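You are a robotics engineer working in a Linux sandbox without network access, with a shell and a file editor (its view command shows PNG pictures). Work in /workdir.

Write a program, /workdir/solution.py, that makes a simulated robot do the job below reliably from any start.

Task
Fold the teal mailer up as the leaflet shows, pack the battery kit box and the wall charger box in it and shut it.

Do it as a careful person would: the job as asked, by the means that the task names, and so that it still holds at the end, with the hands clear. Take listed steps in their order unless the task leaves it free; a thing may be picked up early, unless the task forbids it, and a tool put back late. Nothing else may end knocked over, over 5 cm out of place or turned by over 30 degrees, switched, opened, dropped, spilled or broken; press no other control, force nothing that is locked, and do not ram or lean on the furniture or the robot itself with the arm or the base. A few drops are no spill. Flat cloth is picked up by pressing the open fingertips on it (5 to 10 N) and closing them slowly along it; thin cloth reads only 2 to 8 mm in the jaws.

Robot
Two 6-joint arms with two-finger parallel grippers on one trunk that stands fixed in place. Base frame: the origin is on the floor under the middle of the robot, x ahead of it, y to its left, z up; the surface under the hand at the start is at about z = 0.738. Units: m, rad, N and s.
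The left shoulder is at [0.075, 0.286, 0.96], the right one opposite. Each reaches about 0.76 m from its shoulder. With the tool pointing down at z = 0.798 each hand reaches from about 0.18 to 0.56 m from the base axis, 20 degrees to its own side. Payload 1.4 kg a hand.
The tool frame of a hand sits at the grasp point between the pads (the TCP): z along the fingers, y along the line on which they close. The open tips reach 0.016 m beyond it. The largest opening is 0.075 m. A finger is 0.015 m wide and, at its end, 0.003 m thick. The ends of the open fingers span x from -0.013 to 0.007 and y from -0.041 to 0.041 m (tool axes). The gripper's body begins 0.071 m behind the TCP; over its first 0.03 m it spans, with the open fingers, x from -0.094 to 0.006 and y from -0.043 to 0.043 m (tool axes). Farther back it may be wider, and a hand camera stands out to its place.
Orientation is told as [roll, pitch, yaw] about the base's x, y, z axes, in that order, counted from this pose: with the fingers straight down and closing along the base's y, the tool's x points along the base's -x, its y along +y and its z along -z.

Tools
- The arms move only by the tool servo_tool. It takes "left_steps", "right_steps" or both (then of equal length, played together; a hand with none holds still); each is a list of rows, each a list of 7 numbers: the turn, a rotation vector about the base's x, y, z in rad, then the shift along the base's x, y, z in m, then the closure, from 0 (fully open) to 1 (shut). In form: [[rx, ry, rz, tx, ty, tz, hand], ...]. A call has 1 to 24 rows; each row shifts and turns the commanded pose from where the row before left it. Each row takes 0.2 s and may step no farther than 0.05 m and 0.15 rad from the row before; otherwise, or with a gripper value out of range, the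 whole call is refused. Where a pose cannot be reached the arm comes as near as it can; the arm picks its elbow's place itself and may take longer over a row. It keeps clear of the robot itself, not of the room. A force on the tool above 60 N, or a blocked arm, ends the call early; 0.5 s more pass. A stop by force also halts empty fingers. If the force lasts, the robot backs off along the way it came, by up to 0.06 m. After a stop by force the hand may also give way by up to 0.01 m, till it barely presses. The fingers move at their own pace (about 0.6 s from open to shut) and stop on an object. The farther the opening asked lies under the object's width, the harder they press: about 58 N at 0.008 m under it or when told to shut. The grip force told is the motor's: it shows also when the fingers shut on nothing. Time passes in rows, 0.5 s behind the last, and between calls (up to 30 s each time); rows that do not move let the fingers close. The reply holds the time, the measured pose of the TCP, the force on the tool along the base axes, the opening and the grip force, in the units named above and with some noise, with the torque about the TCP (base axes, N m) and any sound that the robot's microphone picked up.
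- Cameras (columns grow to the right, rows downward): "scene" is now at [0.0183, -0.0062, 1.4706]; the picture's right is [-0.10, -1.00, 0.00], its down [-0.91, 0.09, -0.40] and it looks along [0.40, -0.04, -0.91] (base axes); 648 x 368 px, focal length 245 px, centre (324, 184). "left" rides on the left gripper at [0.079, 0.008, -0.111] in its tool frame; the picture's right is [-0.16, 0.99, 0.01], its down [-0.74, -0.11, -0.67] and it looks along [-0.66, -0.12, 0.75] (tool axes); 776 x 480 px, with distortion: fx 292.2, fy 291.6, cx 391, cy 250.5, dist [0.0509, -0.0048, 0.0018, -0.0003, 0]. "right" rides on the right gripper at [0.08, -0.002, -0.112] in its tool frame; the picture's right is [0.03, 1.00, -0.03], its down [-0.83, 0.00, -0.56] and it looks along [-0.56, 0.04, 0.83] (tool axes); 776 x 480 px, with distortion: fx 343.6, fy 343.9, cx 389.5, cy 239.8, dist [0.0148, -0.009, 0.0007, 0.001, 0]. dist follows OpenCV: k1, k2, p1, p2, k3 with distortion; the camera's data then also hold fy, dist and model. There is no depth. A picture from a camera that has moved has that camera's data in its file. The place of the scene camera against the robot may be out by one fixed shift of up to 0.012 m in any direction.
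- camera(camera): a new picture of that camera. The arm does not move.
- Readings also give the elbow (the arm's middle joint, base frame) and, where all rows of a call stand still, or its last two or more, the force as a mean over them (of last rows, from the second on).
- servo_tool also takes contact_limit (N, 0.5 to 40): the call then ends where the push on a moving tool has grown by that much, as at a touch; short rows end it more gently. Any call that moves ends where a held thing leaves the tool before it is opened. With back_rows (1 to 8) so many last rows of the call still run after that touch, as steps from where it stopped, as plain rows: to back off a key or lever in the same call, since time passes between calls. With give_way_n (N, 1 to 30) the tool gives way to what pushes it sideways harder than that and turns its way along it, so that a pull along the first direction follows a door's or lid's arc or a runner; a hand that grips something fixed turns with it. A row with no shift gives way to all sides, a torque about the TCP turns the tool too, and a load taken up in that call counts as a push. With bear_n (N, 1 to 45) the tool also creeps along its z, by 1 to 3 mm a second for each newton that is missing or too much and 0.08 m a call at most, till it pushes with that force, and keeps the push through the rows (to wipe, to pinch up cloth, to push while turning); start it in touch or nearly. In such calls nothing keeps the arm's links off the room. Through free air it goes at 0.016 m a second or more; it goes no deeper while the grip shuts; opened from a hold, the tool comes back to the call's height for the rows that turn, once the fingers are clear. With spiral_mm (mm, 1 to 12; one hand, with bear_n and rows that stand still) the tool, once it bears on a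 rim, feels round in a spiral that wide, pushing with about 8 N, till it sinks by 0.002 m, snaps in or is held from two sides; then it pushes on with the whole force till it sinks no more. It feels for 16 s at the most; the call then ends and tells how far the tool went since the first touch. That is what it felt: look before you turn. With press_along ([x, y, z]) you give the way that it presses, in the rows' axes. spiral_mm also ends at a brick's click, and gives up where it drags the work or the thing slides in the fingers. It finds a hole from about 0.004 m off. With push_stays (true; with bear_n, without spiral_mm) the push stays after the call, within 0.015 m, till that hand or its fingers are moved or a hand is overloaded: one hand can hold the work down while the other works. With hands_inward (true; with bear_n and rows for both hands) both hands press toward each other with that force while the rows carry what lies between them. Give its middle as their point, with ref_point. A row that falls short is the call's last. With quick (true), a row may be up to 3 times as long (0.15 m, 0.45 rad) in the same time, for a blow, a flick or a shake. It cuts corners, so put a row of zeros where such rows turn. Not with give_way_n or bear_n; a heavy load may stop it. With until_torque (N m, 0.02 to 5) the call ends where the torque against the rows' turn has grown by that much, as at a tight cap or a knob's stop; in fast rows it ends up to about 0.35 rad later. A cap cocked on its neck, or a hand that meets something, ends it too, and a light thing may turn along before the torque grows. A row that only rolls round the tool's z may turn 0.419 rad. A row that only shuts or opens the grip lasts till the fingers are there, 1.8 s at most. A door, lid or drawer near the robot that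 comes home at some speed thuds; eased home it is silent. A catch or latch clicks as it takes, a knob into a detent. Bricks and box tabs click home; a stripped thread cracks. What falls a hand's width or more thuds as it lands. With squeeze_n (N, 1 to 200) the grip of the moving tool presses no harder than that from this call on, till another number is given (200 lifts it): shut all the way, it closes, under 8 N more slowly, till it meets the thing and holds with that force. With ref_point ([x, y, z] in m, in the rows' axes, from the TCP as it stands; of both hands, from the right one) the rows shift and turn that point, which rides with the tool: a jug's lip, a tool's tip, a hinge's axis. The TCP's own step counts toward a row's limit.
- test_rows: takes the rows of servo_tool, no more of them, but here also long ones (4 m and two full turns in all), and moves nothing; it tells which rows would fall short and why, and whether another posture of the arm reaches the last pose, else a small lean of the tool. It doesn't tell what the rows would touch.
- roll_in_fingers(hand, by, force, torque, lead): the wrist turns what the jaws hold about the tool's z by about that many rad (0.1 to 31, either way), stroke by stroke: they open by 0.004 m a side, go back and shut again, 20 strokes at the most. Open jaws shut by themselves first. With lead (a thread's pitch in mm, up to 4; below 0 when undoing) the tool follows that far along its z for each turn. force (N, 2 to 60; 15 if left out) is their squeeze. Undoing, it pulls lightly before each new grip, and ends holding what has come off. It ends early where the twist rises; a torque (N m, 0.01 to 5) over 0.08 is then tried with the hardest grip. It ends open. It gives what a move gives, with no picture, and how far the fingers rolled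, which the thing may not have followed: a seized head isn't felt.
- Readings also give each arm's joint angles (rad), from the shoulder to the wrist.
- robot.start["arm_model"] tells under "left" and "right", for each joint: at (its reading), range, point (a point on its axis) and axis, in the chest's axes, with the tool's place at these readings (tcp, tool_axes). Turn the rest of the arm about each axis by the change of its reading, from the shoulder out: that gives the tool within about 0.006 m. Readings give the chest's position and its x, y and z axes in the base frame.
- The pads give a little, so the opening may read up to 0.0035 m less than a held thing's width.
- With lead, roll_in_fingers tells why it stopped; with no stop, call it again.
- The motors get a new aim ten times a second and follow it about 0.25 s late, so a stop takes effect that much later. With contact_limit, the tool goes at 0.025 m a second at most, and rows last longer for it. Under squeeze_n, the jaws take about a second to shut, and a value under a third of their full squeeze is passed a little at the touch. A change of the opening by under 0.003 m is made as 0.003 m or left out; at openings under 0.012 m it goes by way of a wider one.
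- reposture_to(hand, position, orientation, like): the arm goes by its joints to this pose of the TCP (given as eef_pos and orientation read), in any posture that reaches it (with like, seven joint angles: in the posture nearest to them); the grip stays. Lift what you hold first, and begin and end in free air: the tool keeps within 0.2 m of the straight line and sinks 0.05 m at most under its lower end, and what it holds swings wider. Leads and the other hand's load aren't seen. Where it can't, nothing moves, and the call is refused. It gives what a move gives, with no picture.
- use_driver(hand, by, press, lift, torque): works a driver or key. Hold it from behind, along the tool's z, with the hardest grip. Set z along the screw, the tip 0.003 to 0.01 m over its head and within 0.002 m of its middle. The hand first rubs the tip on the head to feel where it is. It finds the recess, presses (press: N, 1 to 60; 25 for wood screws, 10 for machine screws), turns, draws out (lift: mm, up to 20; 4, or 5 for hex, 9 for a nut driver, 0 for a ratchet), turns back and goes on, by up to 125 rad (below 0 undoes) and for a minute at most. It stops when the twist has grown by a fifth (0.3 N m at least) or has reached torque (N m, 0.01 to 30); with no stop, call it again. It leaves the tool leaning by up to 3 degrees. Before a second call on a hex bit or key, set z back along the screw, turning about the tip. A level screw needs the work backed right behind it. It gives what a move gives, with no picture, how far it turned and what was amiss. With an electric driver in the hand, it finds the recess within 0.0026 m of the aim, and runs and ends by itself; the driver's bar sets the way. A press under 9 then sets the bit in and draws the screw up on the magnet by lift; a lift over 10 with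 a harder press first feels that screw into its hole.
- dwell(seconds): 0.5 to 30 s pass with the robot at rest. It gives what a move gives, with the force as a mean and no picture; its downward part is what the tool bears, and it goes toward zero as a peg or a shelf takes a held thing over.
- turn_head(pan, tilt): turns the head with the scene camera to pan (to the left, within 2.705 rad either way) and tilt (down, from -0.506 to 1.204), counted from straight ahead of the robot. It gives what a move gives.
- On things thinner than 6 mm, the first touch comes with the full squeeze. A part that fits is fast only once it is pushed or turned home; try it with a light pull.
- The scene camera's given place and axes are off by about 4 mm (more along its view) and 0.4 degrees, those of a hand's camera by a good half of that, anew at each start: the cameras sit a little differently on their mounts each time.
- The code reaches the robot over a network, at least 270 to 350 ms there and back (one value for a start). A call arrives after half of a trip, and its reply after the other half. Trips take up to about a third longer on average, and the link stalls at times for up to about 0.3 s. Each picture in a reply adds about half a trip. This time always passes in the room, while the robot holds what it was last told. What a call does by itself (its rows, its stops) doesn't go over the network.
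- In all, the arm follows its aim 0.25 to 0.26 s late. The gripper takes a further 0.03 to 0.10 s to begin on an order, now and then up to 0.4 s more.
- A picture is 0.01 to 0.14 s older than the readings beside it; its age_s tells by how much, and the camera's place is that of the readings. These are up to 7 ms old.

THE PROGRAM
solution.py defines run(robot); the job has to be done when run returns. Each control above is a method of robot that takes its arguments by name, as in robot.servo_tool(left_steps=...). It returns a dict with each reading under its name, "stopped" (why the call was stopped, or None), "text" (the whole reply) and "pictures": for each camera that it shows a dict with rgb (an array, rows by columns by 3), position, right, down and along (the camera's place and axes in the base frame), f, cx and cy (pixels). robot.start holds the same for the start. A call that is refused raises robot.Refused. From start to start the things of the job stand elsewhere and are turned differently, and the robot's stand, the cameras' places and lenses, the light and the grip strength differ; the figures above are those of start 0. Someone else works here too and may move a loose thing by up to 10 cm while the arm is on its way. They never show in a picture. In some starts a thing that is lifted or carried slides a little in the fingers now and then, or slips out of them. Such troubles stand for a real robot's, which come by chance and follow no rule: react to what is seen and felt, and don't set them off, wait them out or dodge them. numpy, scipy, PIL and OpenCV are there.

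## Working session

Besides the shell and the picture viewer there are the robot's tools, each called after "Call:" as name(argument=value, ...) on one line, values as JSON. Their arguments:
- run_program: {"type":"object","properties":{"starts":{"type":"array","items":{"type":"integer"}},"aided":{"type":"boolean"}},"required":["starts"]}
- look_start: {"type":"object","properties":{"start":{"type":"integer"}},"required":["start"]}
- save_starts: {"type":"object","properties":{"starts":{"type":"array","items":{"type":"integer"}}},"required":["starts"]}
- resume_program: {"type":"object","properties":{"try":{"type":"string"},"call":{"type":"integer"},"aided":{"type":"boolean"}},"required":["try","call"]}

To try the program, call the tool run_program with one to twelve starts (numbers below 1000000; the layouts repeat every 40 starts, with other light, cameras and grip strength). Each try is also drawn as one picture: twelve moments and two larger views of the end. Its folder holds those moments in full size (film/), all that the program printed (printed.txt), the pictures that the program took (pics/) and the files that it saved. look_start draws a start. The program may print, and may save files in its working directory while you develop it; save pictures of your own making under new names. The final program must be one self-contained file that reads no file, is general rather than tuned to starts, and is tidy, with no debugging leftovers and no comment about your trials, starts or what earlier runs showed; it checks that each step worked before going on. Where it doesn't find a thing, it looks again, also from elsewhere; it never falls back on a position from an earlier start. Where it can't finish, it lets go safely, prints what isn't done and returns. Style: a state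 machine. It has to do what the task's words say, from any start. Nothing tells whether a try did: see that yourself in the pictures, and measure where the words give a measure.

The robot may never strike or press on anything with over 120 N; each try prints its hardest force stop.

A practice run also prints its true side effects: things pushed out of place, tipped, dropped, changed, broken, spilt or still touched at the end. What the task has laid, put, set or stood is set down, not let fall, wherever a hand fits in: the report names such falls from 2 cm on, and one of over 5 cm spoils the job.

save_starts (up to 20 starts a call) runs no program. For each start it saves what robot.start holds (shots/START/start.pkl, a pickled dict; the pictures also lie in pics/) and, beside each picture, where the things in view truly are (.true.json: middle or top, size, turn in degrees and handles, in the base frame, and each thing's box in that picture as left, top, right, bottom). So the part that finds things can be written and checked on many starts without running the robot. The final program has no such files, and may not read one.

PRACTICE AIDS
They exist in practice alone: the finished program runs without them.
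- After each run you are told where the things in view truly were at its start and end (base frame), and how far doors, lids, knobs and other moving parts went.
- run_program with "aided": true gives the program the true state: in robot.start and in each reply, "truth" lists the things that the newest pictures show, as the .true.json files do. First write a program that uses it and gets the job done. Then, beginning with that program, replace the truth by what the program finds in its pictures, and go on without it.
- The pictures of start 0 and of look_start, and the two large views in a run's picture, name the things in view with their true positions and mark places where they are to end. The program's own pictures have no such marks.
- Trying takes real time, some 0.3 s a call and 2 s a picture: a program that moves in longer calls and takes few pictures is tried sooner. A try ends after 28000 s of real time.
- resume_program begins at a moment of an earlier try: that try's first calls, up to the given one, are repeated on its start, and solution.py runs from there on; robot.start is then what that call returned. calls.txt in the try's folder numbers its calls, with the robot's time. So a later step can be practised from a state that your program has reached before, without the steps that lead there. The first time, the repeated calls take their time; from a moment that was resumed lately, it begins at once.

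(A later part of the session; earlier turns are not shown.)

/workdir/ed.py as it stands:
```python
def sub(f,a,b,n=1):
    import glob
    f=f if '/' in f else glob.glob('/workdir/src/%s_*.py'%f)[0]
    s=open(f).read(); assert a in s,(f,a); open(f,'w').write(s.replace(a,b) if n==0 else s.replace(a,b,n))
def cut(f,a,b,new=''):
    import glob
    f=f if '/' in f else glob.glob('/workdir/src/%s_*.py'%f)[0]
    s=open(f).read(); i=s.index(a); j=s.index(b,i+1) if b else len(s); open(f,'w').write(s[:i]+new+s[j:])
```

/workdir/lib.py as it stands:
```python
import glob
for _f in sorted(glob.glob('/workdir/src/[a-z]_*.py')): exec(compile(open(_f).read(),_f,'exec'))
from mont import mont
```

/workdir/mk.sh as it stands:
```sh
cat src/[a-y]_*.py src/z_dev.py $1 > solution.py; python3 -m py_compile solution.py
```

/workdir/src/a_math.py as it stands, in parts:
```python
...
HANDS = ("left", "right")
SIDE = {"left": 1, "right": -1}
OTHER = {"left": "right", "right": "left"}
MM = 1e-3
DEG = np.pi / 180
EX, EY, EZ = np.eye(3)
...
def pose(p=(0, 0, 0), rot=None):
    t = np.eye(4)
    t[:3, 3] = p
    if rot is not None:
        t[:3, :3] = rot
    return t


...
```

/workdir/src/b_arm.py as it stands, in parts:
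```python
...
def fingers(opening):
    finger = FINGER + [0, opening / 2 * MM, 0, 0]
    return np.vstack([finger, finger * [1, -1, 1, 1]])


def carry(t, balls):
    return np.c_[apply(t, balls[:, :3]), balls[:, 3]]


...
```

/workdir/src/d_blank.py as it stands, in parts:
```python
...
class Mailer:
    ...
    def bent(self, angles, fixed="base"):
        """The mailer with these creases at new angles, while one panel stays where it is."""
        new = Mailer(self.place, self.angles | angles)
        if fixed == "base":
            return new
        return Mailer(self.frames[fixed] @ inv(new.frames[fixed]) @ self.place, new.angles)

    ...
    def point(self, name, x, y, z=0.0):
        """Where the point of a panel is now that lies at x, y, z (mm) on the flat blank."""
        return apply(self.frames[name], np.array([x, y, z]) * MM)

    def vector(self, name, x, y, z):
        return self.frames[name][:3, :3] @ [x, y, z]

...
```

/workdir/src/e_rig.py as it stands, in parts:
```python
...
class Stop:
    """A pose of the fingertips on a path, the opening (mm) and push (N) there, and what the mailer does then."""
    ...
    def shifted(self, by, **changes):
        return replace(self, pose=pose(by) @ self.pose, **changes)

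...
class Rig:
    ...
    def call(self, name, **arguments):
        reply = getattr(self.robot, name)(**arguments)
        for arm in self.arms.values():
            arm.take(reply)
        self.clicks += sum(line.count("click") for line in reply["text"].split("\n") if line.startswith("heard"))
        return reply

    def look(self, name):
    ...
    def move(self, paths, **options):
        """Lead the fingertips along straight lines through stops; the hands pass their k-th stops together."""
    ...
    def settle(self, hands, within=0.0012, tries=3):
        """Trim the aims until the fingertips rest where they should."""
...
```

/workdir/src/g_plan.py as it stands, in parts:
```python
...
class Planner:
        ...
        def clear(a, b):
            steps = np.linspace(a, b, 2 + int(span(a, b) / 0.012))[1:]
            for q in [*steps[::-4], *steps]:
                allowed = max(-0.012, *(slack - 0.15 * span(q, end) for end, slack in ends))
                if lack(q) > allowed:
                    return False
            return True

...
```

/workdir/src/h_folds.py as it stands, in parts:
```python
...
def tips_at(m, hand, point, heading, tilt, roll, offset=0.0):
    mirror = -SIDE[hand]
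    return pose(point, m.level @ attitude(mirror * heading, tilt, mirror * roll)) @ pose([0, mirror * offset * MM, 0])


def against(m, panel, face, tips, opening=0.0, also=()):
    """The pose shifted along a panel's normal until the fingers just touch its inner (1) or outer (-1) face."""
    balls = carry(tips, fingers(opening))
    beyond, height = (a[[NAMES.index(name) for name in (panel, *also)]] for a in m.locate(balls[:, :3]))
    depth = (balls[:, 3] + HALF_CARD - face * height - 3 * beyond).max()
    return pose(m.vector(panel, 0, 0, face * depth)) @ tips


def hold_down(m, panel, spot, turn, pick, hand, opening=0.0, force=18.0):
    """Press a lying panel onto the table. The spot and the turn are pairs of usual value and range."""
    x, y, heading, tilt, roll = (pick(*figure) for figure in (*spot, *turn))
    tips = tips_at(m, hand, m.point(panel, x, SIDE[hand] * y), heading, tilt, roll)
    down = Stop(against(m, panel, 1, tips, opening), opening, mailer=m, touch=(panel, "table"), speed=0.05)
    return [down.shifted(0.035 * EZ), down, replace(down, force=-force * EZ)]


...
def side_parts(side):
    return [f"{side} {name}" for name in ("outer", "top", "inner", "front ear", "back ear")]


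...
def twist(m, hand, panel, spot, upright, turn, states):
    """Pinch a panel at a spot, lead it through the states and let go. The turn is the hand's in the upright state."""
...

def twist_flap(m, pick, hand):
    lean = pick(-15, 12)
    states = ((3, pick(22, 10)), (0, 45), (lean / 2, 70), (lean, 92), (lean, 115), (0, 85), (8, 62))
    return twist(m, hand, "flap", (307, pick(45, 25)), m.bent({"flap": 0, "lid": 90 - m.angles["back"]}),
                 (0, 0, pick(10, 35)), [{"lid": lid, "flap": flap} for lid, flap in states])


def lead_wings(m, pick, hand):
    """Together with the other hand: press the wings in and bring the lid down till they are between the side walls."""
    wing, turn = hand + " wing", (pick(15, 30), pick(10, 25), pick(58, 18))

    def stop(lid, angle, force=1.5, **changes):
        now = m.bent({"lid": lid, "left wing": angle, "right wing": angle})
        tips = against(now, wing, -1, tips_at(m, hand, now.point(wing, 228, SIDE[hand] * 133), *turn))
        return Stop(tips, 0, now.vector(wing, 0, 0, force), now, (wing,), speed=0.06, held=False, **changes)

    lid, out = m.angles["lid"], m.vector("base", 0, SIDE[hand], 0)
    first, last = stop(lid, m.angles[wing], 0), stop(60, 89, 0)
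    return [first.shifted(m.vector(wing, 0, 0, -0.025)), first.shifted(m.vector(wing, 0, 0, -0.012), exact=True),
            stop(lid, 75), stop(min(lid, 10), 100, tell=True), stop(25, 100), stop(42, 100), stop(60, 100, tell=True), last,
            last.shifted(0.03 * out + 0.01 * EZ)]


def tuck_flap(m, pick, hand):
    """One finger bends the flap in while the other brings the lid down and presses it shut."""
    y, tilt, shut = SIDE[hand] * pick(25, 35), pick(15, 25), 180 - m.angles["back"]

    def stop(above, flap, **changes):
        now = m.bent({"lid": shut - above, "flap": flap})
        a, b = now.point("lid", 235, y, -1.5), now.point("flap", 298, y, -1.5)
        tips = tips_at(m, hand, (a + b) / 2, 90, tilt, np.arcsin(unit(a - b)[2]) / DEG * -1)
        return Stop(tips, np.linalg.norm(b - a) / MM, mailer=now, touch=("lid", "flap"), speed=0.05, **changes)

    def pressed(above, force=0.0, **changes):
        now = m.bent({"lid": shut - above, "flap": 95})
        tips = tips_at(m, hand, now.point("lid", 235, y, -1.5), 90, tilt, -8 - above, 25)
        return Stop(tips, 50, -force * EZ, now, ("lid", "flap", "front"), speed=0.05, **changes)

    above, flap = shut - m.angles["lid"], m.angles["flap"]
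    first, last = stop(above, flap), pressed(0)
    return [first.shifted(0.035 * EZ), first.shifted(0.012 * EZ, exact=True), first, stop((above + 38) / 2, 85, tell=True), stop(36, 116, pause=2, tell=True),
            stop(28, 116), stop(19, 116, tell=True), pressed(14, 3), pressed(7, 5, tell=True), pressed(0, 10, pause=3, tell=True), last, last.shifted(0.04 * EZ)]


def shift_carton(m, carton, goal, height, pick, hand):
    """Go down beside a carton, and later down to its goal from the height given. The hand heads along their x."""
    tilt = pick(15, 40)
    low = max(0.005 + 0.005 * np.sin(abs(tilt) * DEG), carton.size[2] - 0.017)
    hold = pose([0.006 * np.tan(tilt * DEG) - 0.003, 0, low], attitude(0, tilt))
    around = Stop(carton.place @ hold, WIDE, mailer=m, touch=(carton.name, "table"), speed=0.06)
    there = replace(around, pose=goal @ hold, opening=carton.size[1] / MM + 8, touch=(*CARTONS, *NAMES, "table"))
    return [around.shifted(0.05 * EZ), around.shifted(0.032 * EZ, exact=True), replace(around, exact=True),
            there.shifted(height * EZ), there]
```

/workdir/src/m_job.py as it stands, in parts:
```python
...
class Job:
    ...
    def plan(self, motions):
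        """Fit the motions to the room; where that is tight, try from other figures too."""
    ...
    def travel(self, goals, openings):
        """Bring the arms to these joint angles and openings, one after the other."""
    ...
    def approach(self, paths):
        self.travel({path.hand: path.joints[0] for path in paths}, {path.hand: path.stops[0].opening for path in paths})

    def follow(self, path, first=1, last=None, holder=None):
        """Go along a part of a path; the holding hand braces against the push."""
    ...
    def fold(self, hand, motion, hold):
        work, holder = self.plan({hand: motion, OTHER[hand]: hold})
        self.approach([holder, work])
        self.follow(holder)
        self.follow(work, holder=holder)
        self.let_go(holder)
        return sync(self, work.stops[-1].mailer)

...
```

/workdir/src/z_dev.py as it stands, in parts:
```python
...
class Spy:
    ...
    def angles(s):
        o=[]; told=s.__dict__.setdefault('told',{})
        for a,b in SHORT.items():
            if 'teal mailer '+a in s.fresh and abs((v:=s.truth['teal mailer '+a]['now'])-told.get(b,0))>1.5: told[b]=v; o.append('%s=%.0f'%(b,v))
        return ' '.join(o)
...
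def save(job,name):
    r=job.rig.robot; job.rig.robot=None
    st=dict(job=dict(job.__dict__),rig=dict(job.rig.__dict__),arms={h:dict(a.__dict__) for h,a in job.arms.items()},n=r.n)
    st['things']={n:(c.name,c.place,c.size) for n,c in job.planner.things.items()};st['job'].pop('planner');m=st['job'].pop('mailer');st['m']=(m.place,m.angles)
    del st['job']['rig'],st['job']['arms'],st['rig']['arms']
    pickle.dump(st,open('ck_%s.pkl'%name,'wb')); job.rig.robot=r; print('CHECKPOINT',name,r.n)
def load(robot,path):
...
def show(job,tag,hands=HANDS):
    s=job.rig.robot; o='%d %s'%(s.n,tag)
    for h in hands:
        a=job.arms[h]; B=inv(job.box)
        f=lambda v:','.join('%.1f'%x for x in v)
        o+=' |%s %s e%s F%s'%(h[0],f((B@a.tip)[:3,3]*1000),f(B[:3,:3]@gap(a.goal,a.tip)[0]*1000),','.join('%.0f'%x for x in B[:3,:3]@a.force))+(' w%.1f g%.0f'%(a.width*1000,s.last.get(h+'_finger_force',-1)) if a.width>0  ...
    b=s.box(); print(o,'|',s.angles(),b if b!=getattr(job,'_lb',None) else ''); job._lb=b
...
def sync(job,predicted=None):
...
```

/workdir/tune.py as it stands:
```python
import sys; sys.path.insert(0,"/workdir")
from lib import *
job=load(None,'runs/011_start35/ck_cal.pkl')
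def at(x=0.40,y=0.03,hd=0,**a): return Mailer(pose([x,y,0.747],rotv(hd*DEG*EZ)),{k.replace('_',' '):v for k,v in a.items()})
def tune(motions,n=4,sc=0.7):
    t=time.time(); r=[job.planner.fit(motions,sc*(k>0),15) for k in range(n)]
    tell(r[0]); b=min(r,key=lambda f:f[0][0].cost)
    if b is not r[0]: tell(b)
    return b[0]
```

View /workdir/runs/060_start35/film.png

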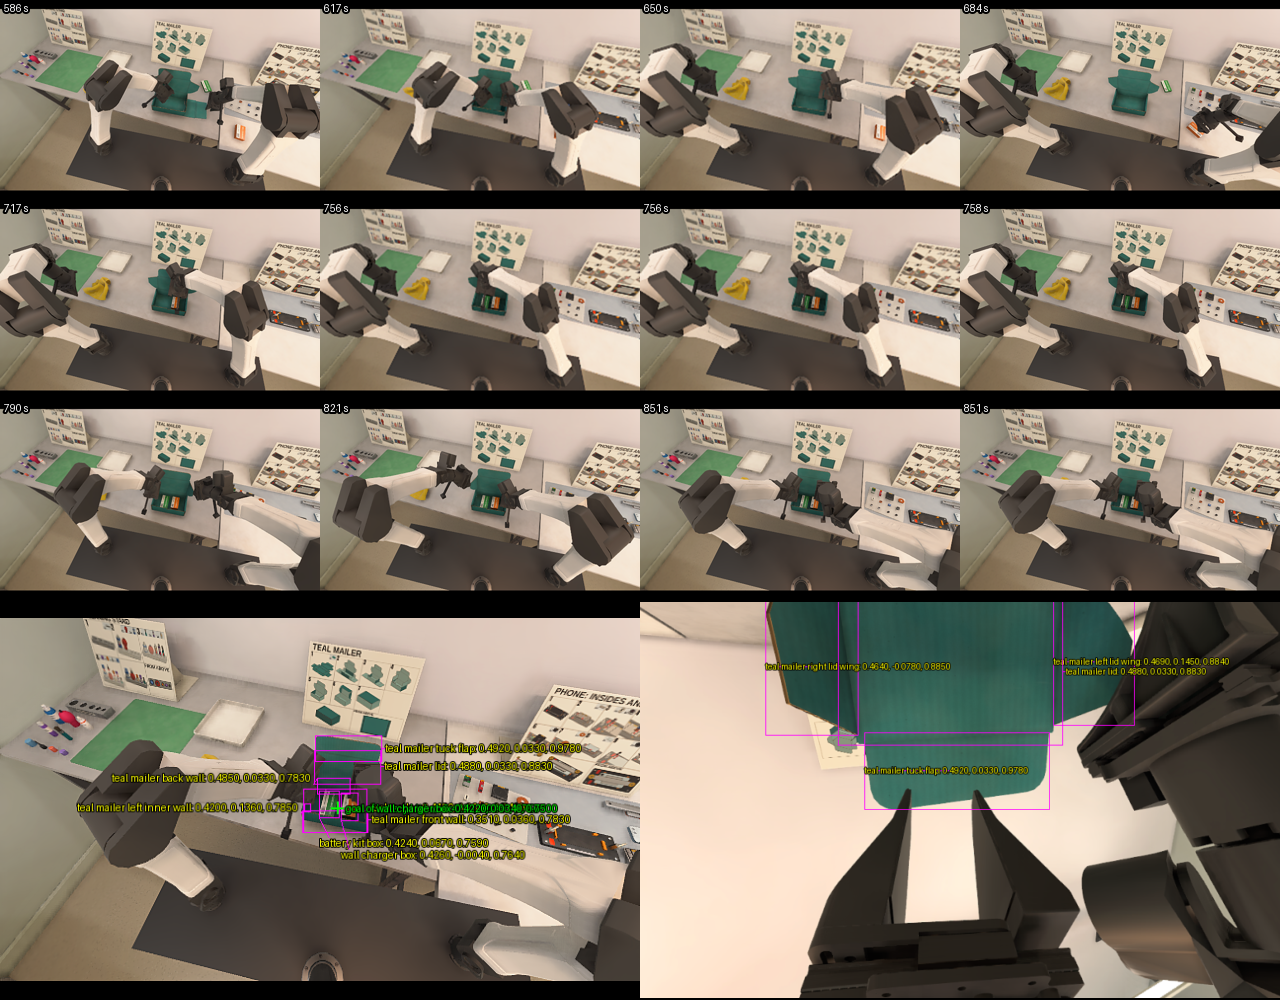

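```bash
cd /workdir && cat > tmp/t.py <<'E'
exec(open('tune.py').read())
up=dict(front=89,back=89,left_front_ear=89,right_front_ear=89,left_back_ear=89,right_back_ear=89)
L=dict(left_outer=90,left_top=89,left_inner=91);R=dict(right_outer=90,right_top=89,right_inner=91)
def tf(m, sg, pick, hand):
    lean = pick(-3, 12)
    states = ((0, pick(10, 10)), (0, 45), (lean / 2, 70), (lean, 92), (lean, 115), (0, 85), (3, 62))
    return twist(m, hand, "flap", (305, pick(68, 8)), m.bent({"flap": 0, "lid": 90 - m.angles["back"]}),
                 (90*sg, sg*pick(60, 35), 0), [{"lid": lid, "flap": flap} for lid, flap in states])
for x,y,hd in ((0.41,0.03,0),(0.38,0.18,8),(0.41,0.12,-10)):
    print(x,y,hd)
    m=at(x,y,hd,**up,**L,**R,left_wing=55,right_wing=55)
    for h in HANDS:
      for sg in (1,-1): tune({h:partial(tf,m,sg),OTHER[h]:partial(hold_wall,m)},1)
E
python3 tmp/t.py
```

```text
0.41 0.03 0
plan l[-15,10,61,68]R16@7 M10@7 r[-33,42,32] B0@0 c13.3
plan l[-15,10,75,66]R6@7 M14@7 r[-33,42,32] B0@0 c12.1
plan r[-15,9,62,65]R14@7 M7@7 l[-34,42,32] B0@9 c11.3
plan r[-15,17,76,65]R5@7 M14@7 l[-32,42,32] B1@9 c11.7
0.38 0.18 8
plan l[-15,17,60,58]R35@7 M2@2 r[-33,42,32] B0@0 c26.4
plan l[-15,16,71,55]R23@7 M14@7 r[-33,42,32] B0@9 c19.3
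plan r[-15,13,63,57]R3@7 l[-47,51,24] B1@0 c5.8
plan r[-14,20,68,32]R9@3 M13@7 l[-44,48,25]D4@3 B2@9 c17.0
0.41 0.12 -10
plan l[-15,20,61,48]R26@7 r[-31,43,36] B0@0 c18.4
plan l[-15,19,66,29]R20@7 M9@7 r[-30,43,36] B0@0 c15.6
plan r[-15,9,61,59]R10@7 l[-33,42,32] B0@9 c7.3
plan r[-14,20,76,46]R19@3 M13@7 l[-32,41,32] B2@9 c28.6
```

```bash
cd /workdir && python3 - <<'E'
from ed import *
sub('tmp/t.py','lean = pick(-3, 12)','lean = pick(-8, 12)')
sub('tmp/t.py','((0, pick(10, 10)), (0, 45), (lean / 2, 70), (lean, 92), (lean, 115), (0, 85), (3, 62))','((3, pick(22, 10)), (0, 45), (lean / 2, 65), (lean, 85), (lean, 100), (0, 75), (3, 52))')
sub('tmp/t.py','(305, pick(68, 8))','(307, pick(40, 35))')
sub('tmp/t.py','sg*pick(60, 35)','sg*pick(25, 35)')
E
python3 tmp/t.py
```

```text
0.41 0.03 0
plan l[-11,22,51,19] r[-28,43,35] B0@0 c0.7
plan l[-13,22,60,27] r[-33,42,32] B0@3 c1.1
plan r[-7,20,44,12] l[-28,39,34] B2@5 c5.1
plan r[-12,29,63,28]R2@3 l[-31,42,33] B0@0 c2.1
0.38 0.18 8
plan l[-8,22,40,25]R25@7 r[-30,42,25]M12@2 B16@3 c38.3
plan l[-12,22,72,46]M9@7 r[-33,42,32] B0@0 c6.5
plan r[-6,24,45,30] l[-46,51,25] B1@3 c3.2
plan r[-7,32,74,44]R6@3 M9@7 l[-46,51,24] B1@3 c10.4
0.41 0.12 -10
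plan l[-13,22,34,41] r[-32,36,31] B2@3 c6.1
plan l[-6,22,61,46]R4@7 M14@7 r[-19,36,38] B3@0 c13.4
plan r[-5,22,40,25] l[-21,36,36] B3@3 c7.1
plan r[-14,32,74,52]R14@3 M9@7 l[-27,44,35] B0@3 c21.4
```

```bash
cd /workdir && python3 - <<'E'
from ed import *
cut('h','def twist_flap','def lead_wings','''def twist_flap(m, pick, hand):
    lean = pick(-8, 12)
    states = ((3, pick(22, 10)), (0, 45), (lean / 2, 65), (lean, 85), (lean, 100), (0, 75), (3, 52))
    return twist(m, hand, "flap", (307, pick(42, 35)), m.bent({"flap": 0, "lid": 90 - m.angles["back"]}),
                 (90, pick(25, 35), 0), [{"lid": lid, "flap": flap} for lid, flap in states])


''')
E
cat > exp/e24.py <<'E'
def run(robot):
    job=load(robot,'/workdir/runs/060_start35/ck_c.pkl'); rig=job.rig; m=job.mailer
    job.planner.things.clear()
    m=job.fold('left',partial(twist_flap,m),partial(hold_wall,m)); save(job,'a')
    ps=job.plan({h:partial(lead_wings,m) for h in HANDS}); job.approach(ps)
    for a,b in ((1,2),(2,4),(4,6),(6,7),(7,9)):
        rig.move({p.hand:p.stops[a:b] for p in ps})
        if a==1: rig.settle(HANDS)
        show(job,'w')
    m=sync(job,ps[0].stops[-1].mailer); save(job,'b')
    job.travel({'left':job.arms['left'].rest},{'left':0})
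    p,=job.plan({'right':partial(tuck_flap,m)}); job.approach([p]); job.follow(p); m=sync(job,p.stops[-1].mailer); save(job,'c')
E
sh mk.sh exp/e24.py; NOM=1 python3 dry.py 2>&1 | tail -20
```

```text
plan l[-11,22,60,14] r[-35,42,31] B0@0 c2.5
plan l[15,12,58] r[15,10,58] B-206@6 c0.1
plan r[25,15] B-280@6 c0.0
dry time 71 calls 395
```

Call:
resume_program(try="060_start35", call=358, aided=true)

```text
start 35: the program crashed; ended at 880 s after 26 calls; force stops 0; side effects: none; picture: runs/061_start35/film.png
truly, at the start (base frame, m): teal mailer middle [0.415, 0.032, 0.749], turned -93.0 degrees; battery kit box middle [0.621, -0.221, 0.756], turned -160.0 degrees; teal mailer inside top [0.419, 0.032, 0.75], turned -93.0 degrees; wall charger box middle [0.401, -0.259, 0.761], turned 163.0 degrees; teal mailer right inner wall middle [0.403, -0.186, 0.749], turned to 0.0 degrees (shut 90.0, open 0.0); teal mailer right wall top middle [0.405, -0.148, 0.749], turned to 0.0 degrees (shut 90.0, open 0.0); teal mailer right front ear middle [0.308, -0.097, 0.749], turned to -0.0 degrees (shut 90.0, open 0.0); teal mailer right outer wall middle [0.407, -0.111, 0.749], turned to 0.0 degrees (shut 90.0, open 0.0); yellow cloth middle [0.463, 0.563, 0.766], its own corners [[0.547, 0.576, 0.753], [0.496, 0.514, 0.75], [0.377, 0.542, 0.748], [0.424, 0.676, 0.75]], 29% lying open; teal mailer left inner wall middle [0.428, 0.25, 0.749], turned to 0.0 degrees (shut 90.0, open 0.0); camera module middle [0.485, -0.385, 0.765], turned -106.0 degrees; teal mailer left wall top middle [0.426, 0.213, 0.749], turned to 0.0 degrees (shut 90.0, open 0.0); teal mailer left front ear middle [0.324, 0.173, 0.749], turned to -0.0 degrees (shut 90.0,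 open 0.0); teal mailer right back ear middle [0.507, -0.108, 0.749], turned to 0.0 degrees (shut 90.0, open 0.0); camera module middle [0.472, -0.432, 0.765], turned -106.0 degrees; teal mailer left outer wall middle [0.424, 0.175, 0.749], turned to 0.0 degrees (shut 90.0, open 0.0)
truly, at the end (base frame, m): teal mailer middle [0.421, 0.031, 0.749], turned -91.0 degrees; battery kit box middle [0.426, 0.063, 0.759], turned 179.0 degrees; teal mailer inside top [0.425, 0.031, 0.75], turned -91.0 degrees; wall charger box middle [0.429, -0.008, 0.764], turned 179.0 degrees; teal mailer right wall top middle [0.419, -0.075, 0.818], turned to 90.3 degrees (shut 90.0, open 0.0); teal mailer right front ear middle [0.383, -0.074, 0.782], turned to 89.6 degrees (shut 90.0, open 0.0); teal mailer right outer wall middle [0.419, -0.078, 0.783], turned to 89.6 degrees (shut 90.0, open 0.0); teal mailer right inner wall middle [0.42, -0.071, 0.784], turned to 89.1 degrees (shut 90.0, open 0.0); teal mailer right lid wing middle [0.465, -0.082, 0.884], turned to 55.9 degrees (shut 90.0, open 0.0); teal mailer right back ear middle [0.456, -0.075, 0.782], turned to 89.6 degrees (shut 90.0, open 0.0); teal mailer front wall middle [0.354, 0.031, 0.783], turned to 89.4 degrees (shut 90.0, open 0.0); teal mailer lid middle [0.488, 0.03, 0.883], turned to -0.4 degrees (shut 90.0, open 0.0); teal mailer back wall middle [0.487, 0.03, 0.783], turned to 89.8 degrees (shut 90.0, open 0.0); teal mailer tuck flap middle [0.465, 0.03, 0.967], turned to 51.0 degrees (shut 90.0, open 0.0); teal mailer left wall top middle [0.422, 0.136, 0.818], turned to 77.5 degrees (shut 90.0, open 0.0); teal mailer left inner wall middle [0.422, 0.132, 0.785], turned to 101.7 degrees (shut 90.0, open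 0.0)
truly, parts that move: teal mailer right inner wall turns from 90 (shut) to 0 (open) degrees: 0 at the start, 0 to 89.1 on the way, 89.1 at the end; teal mailer right wall top turns from 90 (shut) to 0 (open) degrees: 0 at the start, 0 to 92.5 on the way, 90.3 at the end; teal mailer right front ear turns from 90 (shut) to 0 (open) degrees: -0 at the start, -0 to 89.6 on the way, 89.6 at the end; teal mailer right outer wall turns from 90 (shut) to 0 (open) degrees: 0 at the start, 0 to 90.1 on the way, 89.6 at the end; teal mailer left inner wall turns from 90 (shut) to 0 (open) degrees: 0 at the start, 0 to 101.9 on the way, 101.7 at the end; teal mailer left wall top turns from 90 (shut) to 0 (open) degrees: 0 at the start, 0 to 78.5 on the way, 77.5 at the end; teal mailer left front ear turns from 90 (shut) to 0 (open) degrees: -0 at the start, -0 to 89.6 on the way, 89.6 at the end; teal mailer right back ear turns from 90 (shut) to 0 (open) degrees: 0 at the start, 0 to 89.6 on the way, 89.6 at the end
plan l[-11,22,60,14] r[-35,42,31] B0@0 c2.5
364 at |l 49.7,60.1,196.1 e-2.6,-0.1,-1.5 F-1,1,3 w2.1 g58 | F=89 B=87 lid=-6 tuck=97 lO=90 lT=78 lI=102 lW=56 rO=90 [0.419, 0.03, 0.749] -91.0 t0
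inferred sync [415.  26. 747.] hd -0.9 tilt 0.0 B=90 lid=2 tuck=51 rFE=90 rBE=90 rT=90 rI=89 rW=54
CHECKPOINT a 369
plan l[17,14,58] r[15,10,58] B-206@6 c0.2
376 w |l 43.8,130.2,162.4 e-1.1,-0.0,-0.0 F-0,-1,0 |r 45.7,-131.6,161.2 e-0.1,0.1,0.0 F4,-1,-0 | lFE=90 
377 w |l 28.8,96.9,162.0 e-0.3,1.9,1.1 F5,4,0 |r 33.1,-97.0,161.5 e3.9,-1.9,0.6 F4,-3,-1 | lW=91 rW=90 
378 w |l -25.4,91.2,118.7 e-4.0,-3.7,4.3 F3,1,-1 |r -22.2,-91.5,117.8 e-0.8,3.6,3.4 F3,-2,0 | lW=75 rW=78 [0.419, 0.031, 0.749] -91.0 t0
379 w |l -35.1,91.1,90.2 e-4.2,-3.7,5.2 F0,1,2 |r -32.3,-92.1,88.0 e-1.3,2.8,3.0 F0,-2,1 | lW=65 rW=66 [0.42, 0.031, 0.749] -91.0 t0
380 w |l -28.9,131.1,96.5 e2.0,0.4,1.4 F-3,-2,0 |r -28.3,-129.6,95.0 e2.6,1.3,-0.2 F0,1,-2 | lW=56 rW=56 [0.421, 0.031, 0.749] -91.0 t0
inferred back=92 lid=-8 sync [416.  26. 747.] hd -0.6 tilt 0.0 lBE=90
CHECKPOINT b 383
plan r[57,40]R209@0 M22@2 B-385@6 c237.7
Traceback (most recent call last):
  File "solution.py", line 1529, in run
    p,=job.plan({'right':partial(tuck_flap,m)}); job.approach([p]); job.follow(p); m=sync(job,p.stops[-1].mailer); save(job,'c')
       ~~~~~~~~^^^^^^^^^^^^^^^^^^^^^^^^^^^^^^^^
  File "solution.py", line 1279, in plan
    raise Trouble("there is no room for a motion")
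<run_path>.Trouble: there is no room for a motion
```

```bash
cd /workdir && cat > tmp/t.py <<'E'
exec(open('tune.py').read())
up=dict(front=89,back=89,left_front_ear=89,right_front_ear=89,left_back_ear=89,right_back_ear=89)
L=dict(left_outer=90,left_top=89,left_inner=91);R=dict(right_outer=90,right_top=89,right_inner=91)
def lw(m, sg, pick, hand):
    wing=hand+' wing'
    states=[{'left wing':w,'right wing':w,'lid':l} for w,l in ((max(15,m.angles[wing]),8),(60,10),(85,10),(108,10),(95,20),(93,35),(93,48),(93,60))]
    return twist(m, hand, wing, (pick(230, 5), 130), m.bent({wing: 0, "lid": 90 - m.angles["back"]}),(90*sg, sg*pick(15, 25), 0), states)
for x,y,hd in ((0.41,0.03,0),(0.38,0.18,8),(0.41,0.12,-10),(0.45,0.08,0)):
    print(x,y,hd)
    for w in (0,55):
      m=at(x,y,hd,**up,**L,**R,left_wing=w,right_wing=w,flap=51)
      for sg in (1,): tune({h:partial(lw,m,sg) for h in HANDS},1)
E
python3 tmp/t.py
```

```text
0.41 0.03 0
plan l[233,13]R11@12 M16@1 r[233,21]R2@12 M15@6 B12@10 c46.0
plan l[233,14]R12@12 M15@1 r[233,22]R2@12 M15@1 T3@10 B13@10 c48.4
0.38 0.18 8
plan l[227,16]R30@12 M16@6 D10@12 r[232,20]R9@0 M15@6 D3@12 B12@10 c59.8
plan l[233,15]R30@12 M15@5 D21@12 r[234,20]M15@7 D4@12 B12@10 c61.9
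0.41 0.12 -10
plan l[232,8]R19@12 M16@1 r[230,18]R5@12 M16@6 D2@12 B12@10 c50.8
plan l[234,-1]R11@12 M15@1 r[231,22]R9@12 M15@1 T4@10 B13@10 c50.3
0.45 0.08 0
plan l[234,5]R7@12 M16@1 r[234,23]M15@6 T4@10 B12@10 c45.1
plan l[233,14]R13@12 M15@1 r[233,22]M15@1 T3@10 B13@10 c48.5
```

```bash
cd /workdir && python3 - <<'E'
from ed import *
sub('h','''def against(m, panel, face, tips, opening=0.0, also=()):''','''def against(m, panel, face, tips, opening=0.0, also=(), finger=0):''')
sub('h','''    balls = carry(tips, fingers(opening))
    beyond''','''    balls = fingers(opening)
    balls = carry(tips, balls[balls[:, 1] * finger >= 0])
    beyond''')
sub('h','''def hold_down(''','''def astride(m, hand, first, second, tilt, **changes):
    """A stop with each fingertip on the outside of a panel; first and second give the panel and the spot on it."""
    a, b = (m.point(panel, x, SIDE[hand] * y, -1.5) for panel, x, y in (first, second))
    x, y, z = m.level.T @ (a - b) * [1, -SIDE[hand], 1] / MM
    opening = np.sqrt(x * x + y * y + z * z)
    tips = tips_at(m, hand, (a + b) / 2, np.arctan2(-x, y) / DEG, tilt, np.arcsin(z / opening) / DEG)
    for panel, finger in ((first[0], -SIDE[hand]), (second[0], SIDE[hand])) * 2:
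        tips = against(m, panel, -1, tips, opening, finger=finger)
    return replace(Stop(tips, opening, mailer=m, touch=(first[0], second[0]), speed=0.05), **changes)


def hold_down(''')
cut('h','def lead_wings','def tuck_flap','''def lead_wings(m, pick, hand):
    """Together with the other hand: press the wings in and bring the lid down till they are between the side walls."""
    wing, inboard, tilts = hand + " wing", pick(62, 12), (pick(35, 30), pick(5, 30))

    def stop(lid, angle, inward=3.0, down=3.0, **changes):
        now = m.bent({"lid": lid, "left wing": angle, "right wing": angle})
        return astride(now, hand, ("flap", 277, inboard), (wing, 233, 130), np.interp(lid, [0, 60], tilts),
                       force=now.vector(wing, 0, 0, inward) - down * EZ, touch=(wing, "flap", "lid"), held=False, **changes)

    lid, away = m.angles["lid"], m.vector("base", 0, SIDE[hand], 1)
    first, last = stop(lid, m.angles[wing], 0, 0), stop(62, 89, 0, 0)
    return [first.shifted(0.025 * away), first.shifted(0.008 * away, exact=True), first, stop(lid + 3, 80, 1.5),
            stop(lid + 8, 102), stop(22, 102), stop(36, 102), stop(50, 100), stop(62, 98), last,
            last.shifted(0.03 * away)]


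''')
E
cat > tmp/t.py <<'E'
exec(open('tune.py').read())
up=dict(front=89,back=89,left_front_ear=89,right_front_ear=89,left_back_ear=89,right_back_ear=89)
L=dict(left_outer=90,left_top=89,left_inner=91);R=dict(right_outer=90,right_top=89,right_inner=91)
for x,y,hd in ((0.41,0.03,0),(0.38,0.18,8),(0.41,0.12,-10),(0.45,0.08,0)):
    print(x,y,hd)
    m=at(x,y,hd,**up,**L,**R,left_wing=55,right_wing=55,flap=51)
    p=tune({h:partial(lead_wings,m) for h in HANDS},1)
print([(round(s.opening),np.round(s.pose[:3,2],2).tolist()) for s in p[1].stops])
E
python3 tmp/t.py
```

```text
0.41 0.03 0
plan l[62,35,5] r[62,35,5] B-115@8 c0.3
0.38 0.18 8
plan l[67,30,19] r[62,35,5] B-130@4 c0.8
0.41 0.12 -10
plan l[64,14,29] r[62,35,5] B-132@4 c1.5
0.45 0.08 0
plan l[66,34,18] r[62,35,5] B-124@4 c0.8
[(71, [0.69, 0.26, -0.67]), (71, [0.69, 0.26, -0.67]), (71, [0.69, 0.26, -0.67]), (64, [0.74, 0.22, -0.63]), (56, [0.79, 0.28, -0.54]), (56, [0.59, 0.63, -0.5]), (56, [0.2, 0.84, -0.51]), (57, [-0.18, 0.78, -0.59]), (58, [-0.36, 0.63, -0.69]), (61, [-0.29, 0.62, -0.73]), (61, [-0.29, 0.62, -0.73])]
```

```bash
cd /workdir && python3 - <<'E'
from ed import *
sub('h','(pick(35, 30), pick(5, 30))','(pick(15, 30), pick(35, 30))')
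E
python3 tmp/t.py; cat > exp/e24.py <<'E'
def run(robot):
    job=load(robot,'/workdir/runs/061_start35/ck_a.pkl'); rig=job.rig; m=job.mailer
    ps=job.plan({h:partial(lead_wings,m) for h in HANDS}); job.approach(ps)
    for a,b in ((1,2),(2,5),(5,7),(7,9),(9,11)):
        rig.move({p.hand:p.stops[a:b] for p in ps})
        if a==1: rig.settle(HANDS)
        else: rig.look('scene')
        show(job,'w')
    job.travel({h:job.arms[h].rest for h in HANDS},{h:0 for h in HANDS})
    m=sync(job,ps[0].stops[-1].mailer); save(job,'b')
    p,=job.plan({'right':partial(tuck_flap,m)}); job.approach([p]); job.follow(p); m=sync(job,p.stops[-1].mailer); save(job,'c')
E
sh mk.sh exp/e24.py; NOM=1 python3 dry.py 2>&1 | tail -20
```

```text
0.41 0.03 0
plan l[62,15,35] r[62,15,35] B-135@8 c0.0
0.38 0.18 8
plan l[62,15,35] r[62,15,35] B-135@8 c0.0
0.41 0.12 -10
plan l[62,15,35] r[62,15,35] B-134@8 c0.0
0.45 0.08 0
plan l[62,15,35] r[62,15,35] B-135@8 c0.0
[(71, [0.42, 0.44, -0.79]), (71, [0.42, 0.44, -0.79]), (71, [0.42, 0.44, -0.79]), (64, [0.54, 0.43, -0.73]), (56, [0.65, 0.46, -0.6]), (56, [0.57, 0.65, -0.51]), (56, [0.36, 0.8, -0.48]), (57, [0.18, 0.84, -0.51]), (58, [0.11, 0.81, -0.57]), (61, [0.18, 0.78, -0.6]), (61, [0.18, 0.78, -0.6])]
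plan l[62,15,35] r[62,15,35] B-135@8 c0.0
plan r[25,15] B-281@6 c0.0
dry time 55 calls 402
```

Call:
resume_program(try="061_start35", call=369, aided=true)

```text
start 35: the program ran to its end; ended at 922 s after 38 calls; force stops 0; side effects: none; picture: runs/062_start35/film.png
truly, at the start (base frame, m): teal mailer middle [0.415, 0.032, 0.749], turned -93.0 degrees; battery kit box middle [0.621, -0.221, 0.756], turned -160.0 degrees; teal mailer inside top [0.419, 0.032, 0.75], turned -93.0 degrees; wall charger box middle [0.401, -0.259, 0.761], turned 163.0 degrees; teal mailer right inner wall middle [0.403, -0.186, 0.749], turned to 0.0 degrees (shut 90.0, open 0.0); teal mailer right wall top middle [0.405, -0.148, 0.749], turned to 0.0 degrees (shut 90.0, open 0.0); teal mailer right front ear middle [0.308, -0.097, 0.749], turned to -0.0 degrees (shut 90.0, open 0.0); teal mailer right outer wall middle [0.407, -0.111, 0.749], turned to 0.0 degrees (shut 90.0, open 0.0); yellow cloth middle [0.463, 0.563, 0.766], its own corners [[0.547, 0.576, 0.753], [0.496, 0.514, 0.75], [0.377, 0.542, 0.748], [0.424, 0.676, 0.75]], 29% lying open; teal mailer left inner wall middle [0.428, 0.25, 0.749], turned to 0.0 degrees (shut 90.0, open 0.0); camera module middle [0.485, -0.385, 0.765], turned -106.0 degrees; teal mailer left wall top middle [0.426, 0.213, 0.749], turned to 0.0 degrees (shut 90.0, open 0.0); teal mailer left front ear middle [0.324, 0.173, 0.749], turned to -0.0 degrees (shut 90.0, open 0.0); teal mailer right back ear middle [0.507, -0.108, 0.749], turned to 0.0 degrees (shut 90.0, open 0.0); camera module middle [0.472, -0.432, 0.765], turned -106.0 degrees; teal mailer left outer wall middle [0.424, 0.175, 0.749],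 turned to 0.0 degrees (shut 90.0, open 0.0)
truly, at the end (base frame, m): teal mailer middle [0.443, 0.036, 0.749], turned -90.0 degrees; battery kit box middle [0.448, 0.069, 0.759], turned 179.0 degrees; wall charger box middle [0.451, -0.003, 0.764], turned 179.0 degrees; teal mailer tuck flap middle [0.355, 0.036, 0.843], turned to 39.7 degrees (shut 90.0, open 0.0); teal mailer front wall middle [0.376, 0.036, 0.783], turned to 89.9 degrees (shut 90.0, open 0.0); teal mailer lid middle [0.446, 0.036, 0.837], turned to 72.1 degrees (shut 90.0, open 0.0); teal mailer right lid wing middle [0.437, -0.062, 0.812], turned to 88.8 degrees (shut 90.0, open 0.0); teal mailer right wall top middle [0.442, -0.07, 0.818], turned to 90.3 degrees (shut 90.0, open 0.0); teal mailer right front ear middle [0.406, -0.069, 0.782], turned to 89.6 degrees (shut 90.0, open 0.0); teal mailer right inner wall middle [0.442, -0.066, 0.784], turned to 89.1 degrees (shut 90.0, open 0.0); teal mailer right outer wall middle [0.442, -0.073, 0.783], turned to 89.6 degrees (shut 90.0, open 0.0); teal mailer left lid wing middle [0.438, 0.133, 0.812], turned to 88.8 degrees (shut 90.0, open 0.0); teal mailer left wall top middle [0.444, 0.141, 0.818], turned to 77.4 degrees (shut 90.0, open 0.0); teal mailer left outer wall middle [0.444, 0.144, 0.783], turned to 89.7 degrees (shut 90.0, open 0.0); yellow cloth middle [0.463, 0.563, 0.766], its own corners [[0.547, 0.576, 0.753], [0.496, 0.514, 0.75], [0.377, 0.542, 0.748], [0.424, 0.676, 0.75]], 29% lying open
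truly, parts that move: teal mailer right inner wall turns from 90 (shut) to 0 (open) degrees: 0 at the start, 0 to 89.1 on the way, 89.1 at the end; teal mailer right wall top turns from 90 (shut) to 0 (open) degrees: 0 at the start, 0 to 91.5 on the way, 90.3 at the end; teal mailer right front ear turns from 90 (shut) to 0 (open) degrees: -0 at the start, -0 to 89.6 on the way, 89.6 at the end; teal mailer right outer wall turns from 90 (shut) to 0 (open) degrees: 0 at the start, 0 to 89.9 on the way, 89.6 at the end; teal mailer left inner wall turns from 90 (shut) to 0 (open) degrees: 0 at the start, 0 to 101.8 on the way, 101.8 at the end; teal mailer left wall top turns from 90 (shut) to 0 (open) degrees: 0 at the start, 0 to 77.5 on the way, 77.4 at the end; teal mailer left front ear turns from 90 (shut) to 0 (open) degrees: -0 at the start, -0 to -0 on the way, -0 at the end; teal mailer right back ear turns from 90 (shut) to 0 (open) degrees: 0 at the start, 0 to 89.6 on the way, 89.6 at the end
plan l[62,15,35] r[62,15,35] B-135@8 c0.0
378 w |l 49.8,99.1,195.9 e-0.3,-0.9,0.5 F-3,0,-0 w71.1 g0 |r 49.8,-101.9,193.7 e-1.6,-1.1,-1.3 F3,-1,-1 w71.1 g0 | tuck=51 lO=90 lT=78 lI=102 lW=56 rFE=90 rBE=90 rO=90 rT=90 rI=89 rW=54 
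380 w |l 23.9,79.4,176.6 e-5.2,-0.3,-8.1 F3,3,1 w55.3 g-1 |r 24.8,-82.3,178.2 e-4.3,-2.7,-6.6 F1,-1,0 w55.3 g-1 | lid=11 tuck=54 lW=99 rW=96 [0.418, 0.029, 0.749] -91.0 t0
382 w |l -17.4,77.3,149.6 e0.8,0.2,-4.8 F-2,1,2 w55.3 g-1 |r -16.3,-78.8,150.6 e1.8,-1.8,-3.7 F-3,-1,1 w55.3 g-1 | lid=36 lW=97 [0.418, 0.03, 0.749] -91.0 t0
384 w |l -45.8,79.9,102.9 e0.7,0.3,-4.1 F-3,1,0 w58.4 g-1 |r -48.0,-80.7,102.5 e-1.4,-1.1,-4.5 F-3,-2,1 w58.4 g-1 | F=89 lid=62 tuck=52 lW=90 rW=91 
386 w |l -43.6,110.8,138.5 e2.8,-0.2,1.4 F-1,-0,-1 w61.6 g-1 |r -45.8,-111.9,138.3 e0.6,-0.9,1.2 F-0,0,-1 w61.2 g-1 | lid=43 lW=88 rW=88 
inferred back=94 lid=36 sync [414.  25. 747.] hd -0.9 tilt 0.0 
CHECKPOINT b 393
plan r[23,38] B-345@6 c1.6
399 at |r -38.8,-24.6,144.2 e-6.2,-1.2,5.0 F2,1,2 w49.3 g0 | lid=47 tuck=62 
400 at |r -34.0,-18.1,127.2 e-0.2,5.2,6.2 F1,1,1 w35.3 g0 | lid=59 [0.441, 0.035, 0.749] -91.0 t0
401 at |r -43.3,-16.8,95.1 e1.5,6.5,4.3 F-0,-1,2 w35.3 g0 | lid=73 tuck=65 [0.443, 0.036, 0.749] -91.0 t0
402 at |r -57.8,-25.5,72.3 e2.8,-2.2,-3.9 F-1,0,2 w50.8 g1 | lid=86 tuck=50 [0.443, 0.036, 0.749] -90.0 t0
403 at |r -57.7,-24.7,72.2 e4.4,-1.4,5.1 F-4,-4,15 w50.4 g0 | tuck=32 
inferred back=91 sync [439.  31. 747.] hd -0.4 tilt 0.0 lid=72 tuck=40
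CHECKPOINT c 407
```

```bash
cd /workdir && ls runs/062_start35/pics | grep png | tr '\n' ' '; python3 - <<'E'
import cv2
im=cv2.imread('runs/062_start35/film.png'); cv2.imwrite('tmp/m.png',im[600:])
E
```

```text
430_scene.png 441_scene.png 443_scene.png 445_scene.png 447_scene.png 452_left.png 453_right.png 454_scene.png 466_left.png 467_right.png 468_scene.png 
```

View /workdir/tmp/m.png

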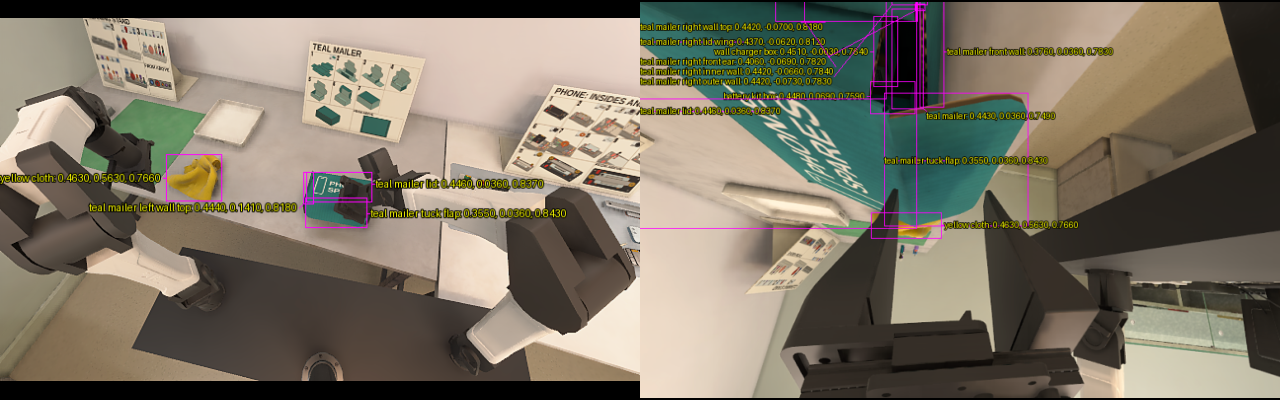

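```bash
cd /workdir && python3 - <<'E'
from ed import *
cut('h','def tuck_flap','def shift_carton','''def hold_rim(m, pick, hand):
    """Press on the top of the side wall, next to the wing."""
    tips = tips_at(m, hand, m.point("base", pick(15, 15), SIDE[hand] * 102.5, 72), pick(0, 30), pick(20, 25), pick(38, 12))
    down = Stop(tips, mailer=m, touch=(*side_parts(hand), hand + " wing", "lid"), speed=0.05)
    return [down.shifted(m.vector("base", 0, SIDE[hand] * 0.025, 0.025)),
            down.shifted(m.vector("base", 0, SIDE[hand] * 0.002, 0.008), exact=True), down, replace(down, force=-16 * EZ)]


def tuck_flap(m, pick, hand):
    """One finger bends the flap in while the other brings the lid down and presses it shut."""
    y, tilt, shut = pick(10, 35), pick(25, 25), 180 - m.angles["back"]

    def stop(above, flap, force=3.0, **changes):
        return astride(m.bent({"lid": shut - above, "flap": flap}), hand, ("flap", 304, y), ("lid", 238, y), tilt,
                       force=m.vector("base", force, 0, -force), **changes)

    def pressed(above, force=0.0, **changes):
        now = m.bent({"lid": shut - above, "flap": 95})
        tips = tips_at(m, hand, now.point("lid", 238, SIDE[hand] * y, -1.5), 90, tilt, -8 - above, 27)
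        return Stop(against(now, "lid", -1, tips, 54, finger=SIDE[hand]), 54, -force * EZ, now, ("lid", "flap", "front"),
                    speed=0.05, **changes)

    above, flap = shut - m.angles["lid"], m.angles["flap"]
    first, last = stop(above, flap, 0), pressed(0)
    return [first.shifted(0.035 * EZ), first.shifted(0.012 * EZ, exact=True), first, stop((above + 40) / 2, 85, 2, tell=True),
            stop(38, 118, pause=2, tell=True), stop(28, 118), stop(19, 116, tell=True), pressed(14, 3), pressed(7, 5, tell=True),
            pressed(0, 10, pause=3, tell=True), last, last.shifted(0.04 * EZ)]


''')
E
cat > exp/e25.py <<'E'
def run(robot):
    job=load(robot,'/workdir/runs/062_start35/ck_b.pkl'); rig=job.rig; m=job.mailer=job.mailer.bent({'back':89.5,'lid':42})
    m=job.fold('right',partial(tuck_flap,m),partial(hold_rim,m)); save(job,'a')
    job.travel({h:job.arms[h].rest for h in HANDS},{h:0 for h in HANDS})
    rig.call('dwell',seconds=20); sync(job)
E
sh mk.sh exp/e25.py; NOM=1 python3 dry.py 2>&1 | tail -20
```

```text
plan r[17,33] l[15,0,20,38] B-9@0 c0.4
dry time 43 calls 416
```

Call:
resume_program(try="062_start35", call=393, aided=true)

```text
start 35: the program ran to its end; ended at 966 s after 25 calls; force stops 0; side effects: none; picture: runs/063_start35/film.png
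truly, at the start (base frame, m): teal mailer middle [0.415, 0.032, 0.749], turned -93.0 degrees; battery kit box middle [0.621, -0.221, 0.756], turned -160.0 degrees; teal mailer inside top [0.419, 0.032, 0.75], turned -93.0 degrees; wall charger box middle [0.401, -0.259, 0.761], turned 163.0 degrees; teal mailer right inner wall middle [0.403, -0.186, 0.749], turned to 0.0 degrees (shut 90.0, open 0.0); teal mailer right wall top middle [0.405, -0.148, 0.749], turned to 0.0 degrees (shut 90.0, open 0.0); teal mailer right front ear middle [0.308, -0.097, 0.749], turned to -0.0 degrees (shut 90.0, open 0.0); teal mailer right outer wall middle [0.407, -0.111, 0.749], turned to 0.0 degrees (shut 90.0, open 0.0); yellow cloth middle [0.463, 0.563, 0.766], its own corners [[0.547, 0.576, 0.753], [0.496, 0.514, 0.75], [0.377, 0.542, 0.748], [0.424, 0.676, 0.75]], 29% lying open; teal mailer left inner wall middle [0.428, 0.25, 0.749], turned to 0.0 degrees (shut 90.0, open 0.0); camera module middle [0.485, -0.385, 0.765], turned -106.0 degrees; teal mailer left wall top middle [0.426, 0.213, 0.749], turned to 0.0 degrees (shut 90.0, open 0.0); teal mailer left front ear middle [0.324, 0.173, 0.749], turned to -0.0 degrees (shut 90.0, open 0.0); teal mailer right back ear middle [0.507, -0.108, 0.749], turned to 0.0 degrees (shut 90.0, open 0.0); camera module middle [0.472, -0.432, 0.765], turned -106.0 degrees; teal mailer left outer wall middle [0.424, 0.175, 0.749], turned to 0.0 degrees (shut 90.0, open 0.0)
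truly, at the end (base frame, m): teal mailer middle [0.419, 0.03, 0.749], turned -91.0 degrees; lens ring middle [0.442, -0.538, 0.763], turned -106.0 degrees; lens ring middle [0.455, -0.491, 0.763], turned -106.0 degrees; yellow cloth middle [0.463, 0.563, 0.766], its own corners [[0.547, 0.576, 0.753], [0.496, 0.514, 0.75], [0.377, 0.542, 0.748], [0.424, 0.676, 0.75]], 29% lying open; camera module middle [0.472, -0.432, 0.765], turned -106.0 degrees; loudspeaker middle [0.493, -0.557, 0.764], turned -106.0 degrees; sim reader middle [0.509, -0.504, 0.765], turned -106.0 degrees; camera module middle [0.485, -0.385, 0.765], turned -106.0 degrees; vibration motor middle [0.524, -0.449, 0.765], turned -106.0 degrees; parts carrier middle [0.527, -0.486, 0.755], turned -106.0 degrees; earpiece middle [0.538, -0.4, 0.765], turned -106.0 degrees; charging coil middle [0.56, -0.592, 0.762], turned -106.0 degrees; phone battery pack middle [0.581, -0.519, 0.765], turned -106.0 degrees; charging port board middle [0.599, -0.459, 0.764], turned -106.0 degrees; logic board middle [0.612, -0.411, 0.765], turned -106.0 degrees; teal mailer left wall top middle [0.42, 0.135, 0.818], turned to 79.0 degrees (shut 90.0, open 0.0)
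truly, parts that move: teal mailer right inner wall turns from 90 (shut) to 0 (open) degrees: 0 at the start, 0 to 89.1 on the way, 89.1 at the end; teal mailer right wall top turns from 90 (shut) to 0 (open) degrees: 0 at the start, 0 to 90.3 on the way, 90.3 at the end; teal mailer right front ear turns from 90 (shut) to 0 (open) degrees: -0 at the start, -0 to 89.6 on the way, 89.6 at the end; teal mailer right outer wall turns from 90 (shut) to 0 (open) degrees: 0 at the start, 0 to 89.6 on the way, 89.6 at the end; teal mailer left inner wall turns from 90 (shut) to 0 (open) degrees: 0 at the start, 0 to 101.8 on the way, 101.2 at the end; teal mailer left wall top turns from 90 (shut) to 0 (open) degrees: 0 at the start, 0 to 79 on the way, 79 at the end; teal mailer left front ear turns from 90 (shut) to 0 (open) degrees: -0 at the start, -0 to 90 on the way, 89.6 at the end; teal mailer right back ear turns from 90 (shut) to 0 (open) degrees: 0 at the start, 0 to 89.6 on the way, 89.6 at the end
plan r[17,33] l[15,0,20,38] B-9@0 c0.4
402 at |r -35.1,-20.6,137.8 e-4.0,-3.9,-3.2 F1,2,2 w51.4 g0 | F=89 B=91 lid=48 tuck=76 lFE=90 lO=90 lT=78 lI=102 lW=89 rFE=90 rT=90 rW=88 
403 at |r -40.1,-21.0,112.3 e-10.8,-4.3,-11.8 F-2,1,2 w38.8 g0 | lid=61 tuck=101 rI=89 
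404 at |r -45.7,-19.6,83.3 e-3.1,-2.9,-6.4 F-5,-3,7 w37.1 g0 | lid=76 tuck=107 
405 at |r -50.6,-16.4,78.9 e9.7,0.3,0.3 F0,-0,3 w52.5 g1 | lid=80 tuck=98 [0.419, 0.03, 0.749] -91.0 t0
406 at |r -56.4,-20.0,64.1 e5.8,-3.3,-5.6 F-1,-1,8 w52.5 g1 | lid=91 tuck=88 
sync [414.  25. 747.] hd -0.7 tilt 0.0 rO=90
CHECKPOINT a 411
inferred sync [415.  25. 747.] hd -0.4 tilt 0.0
```

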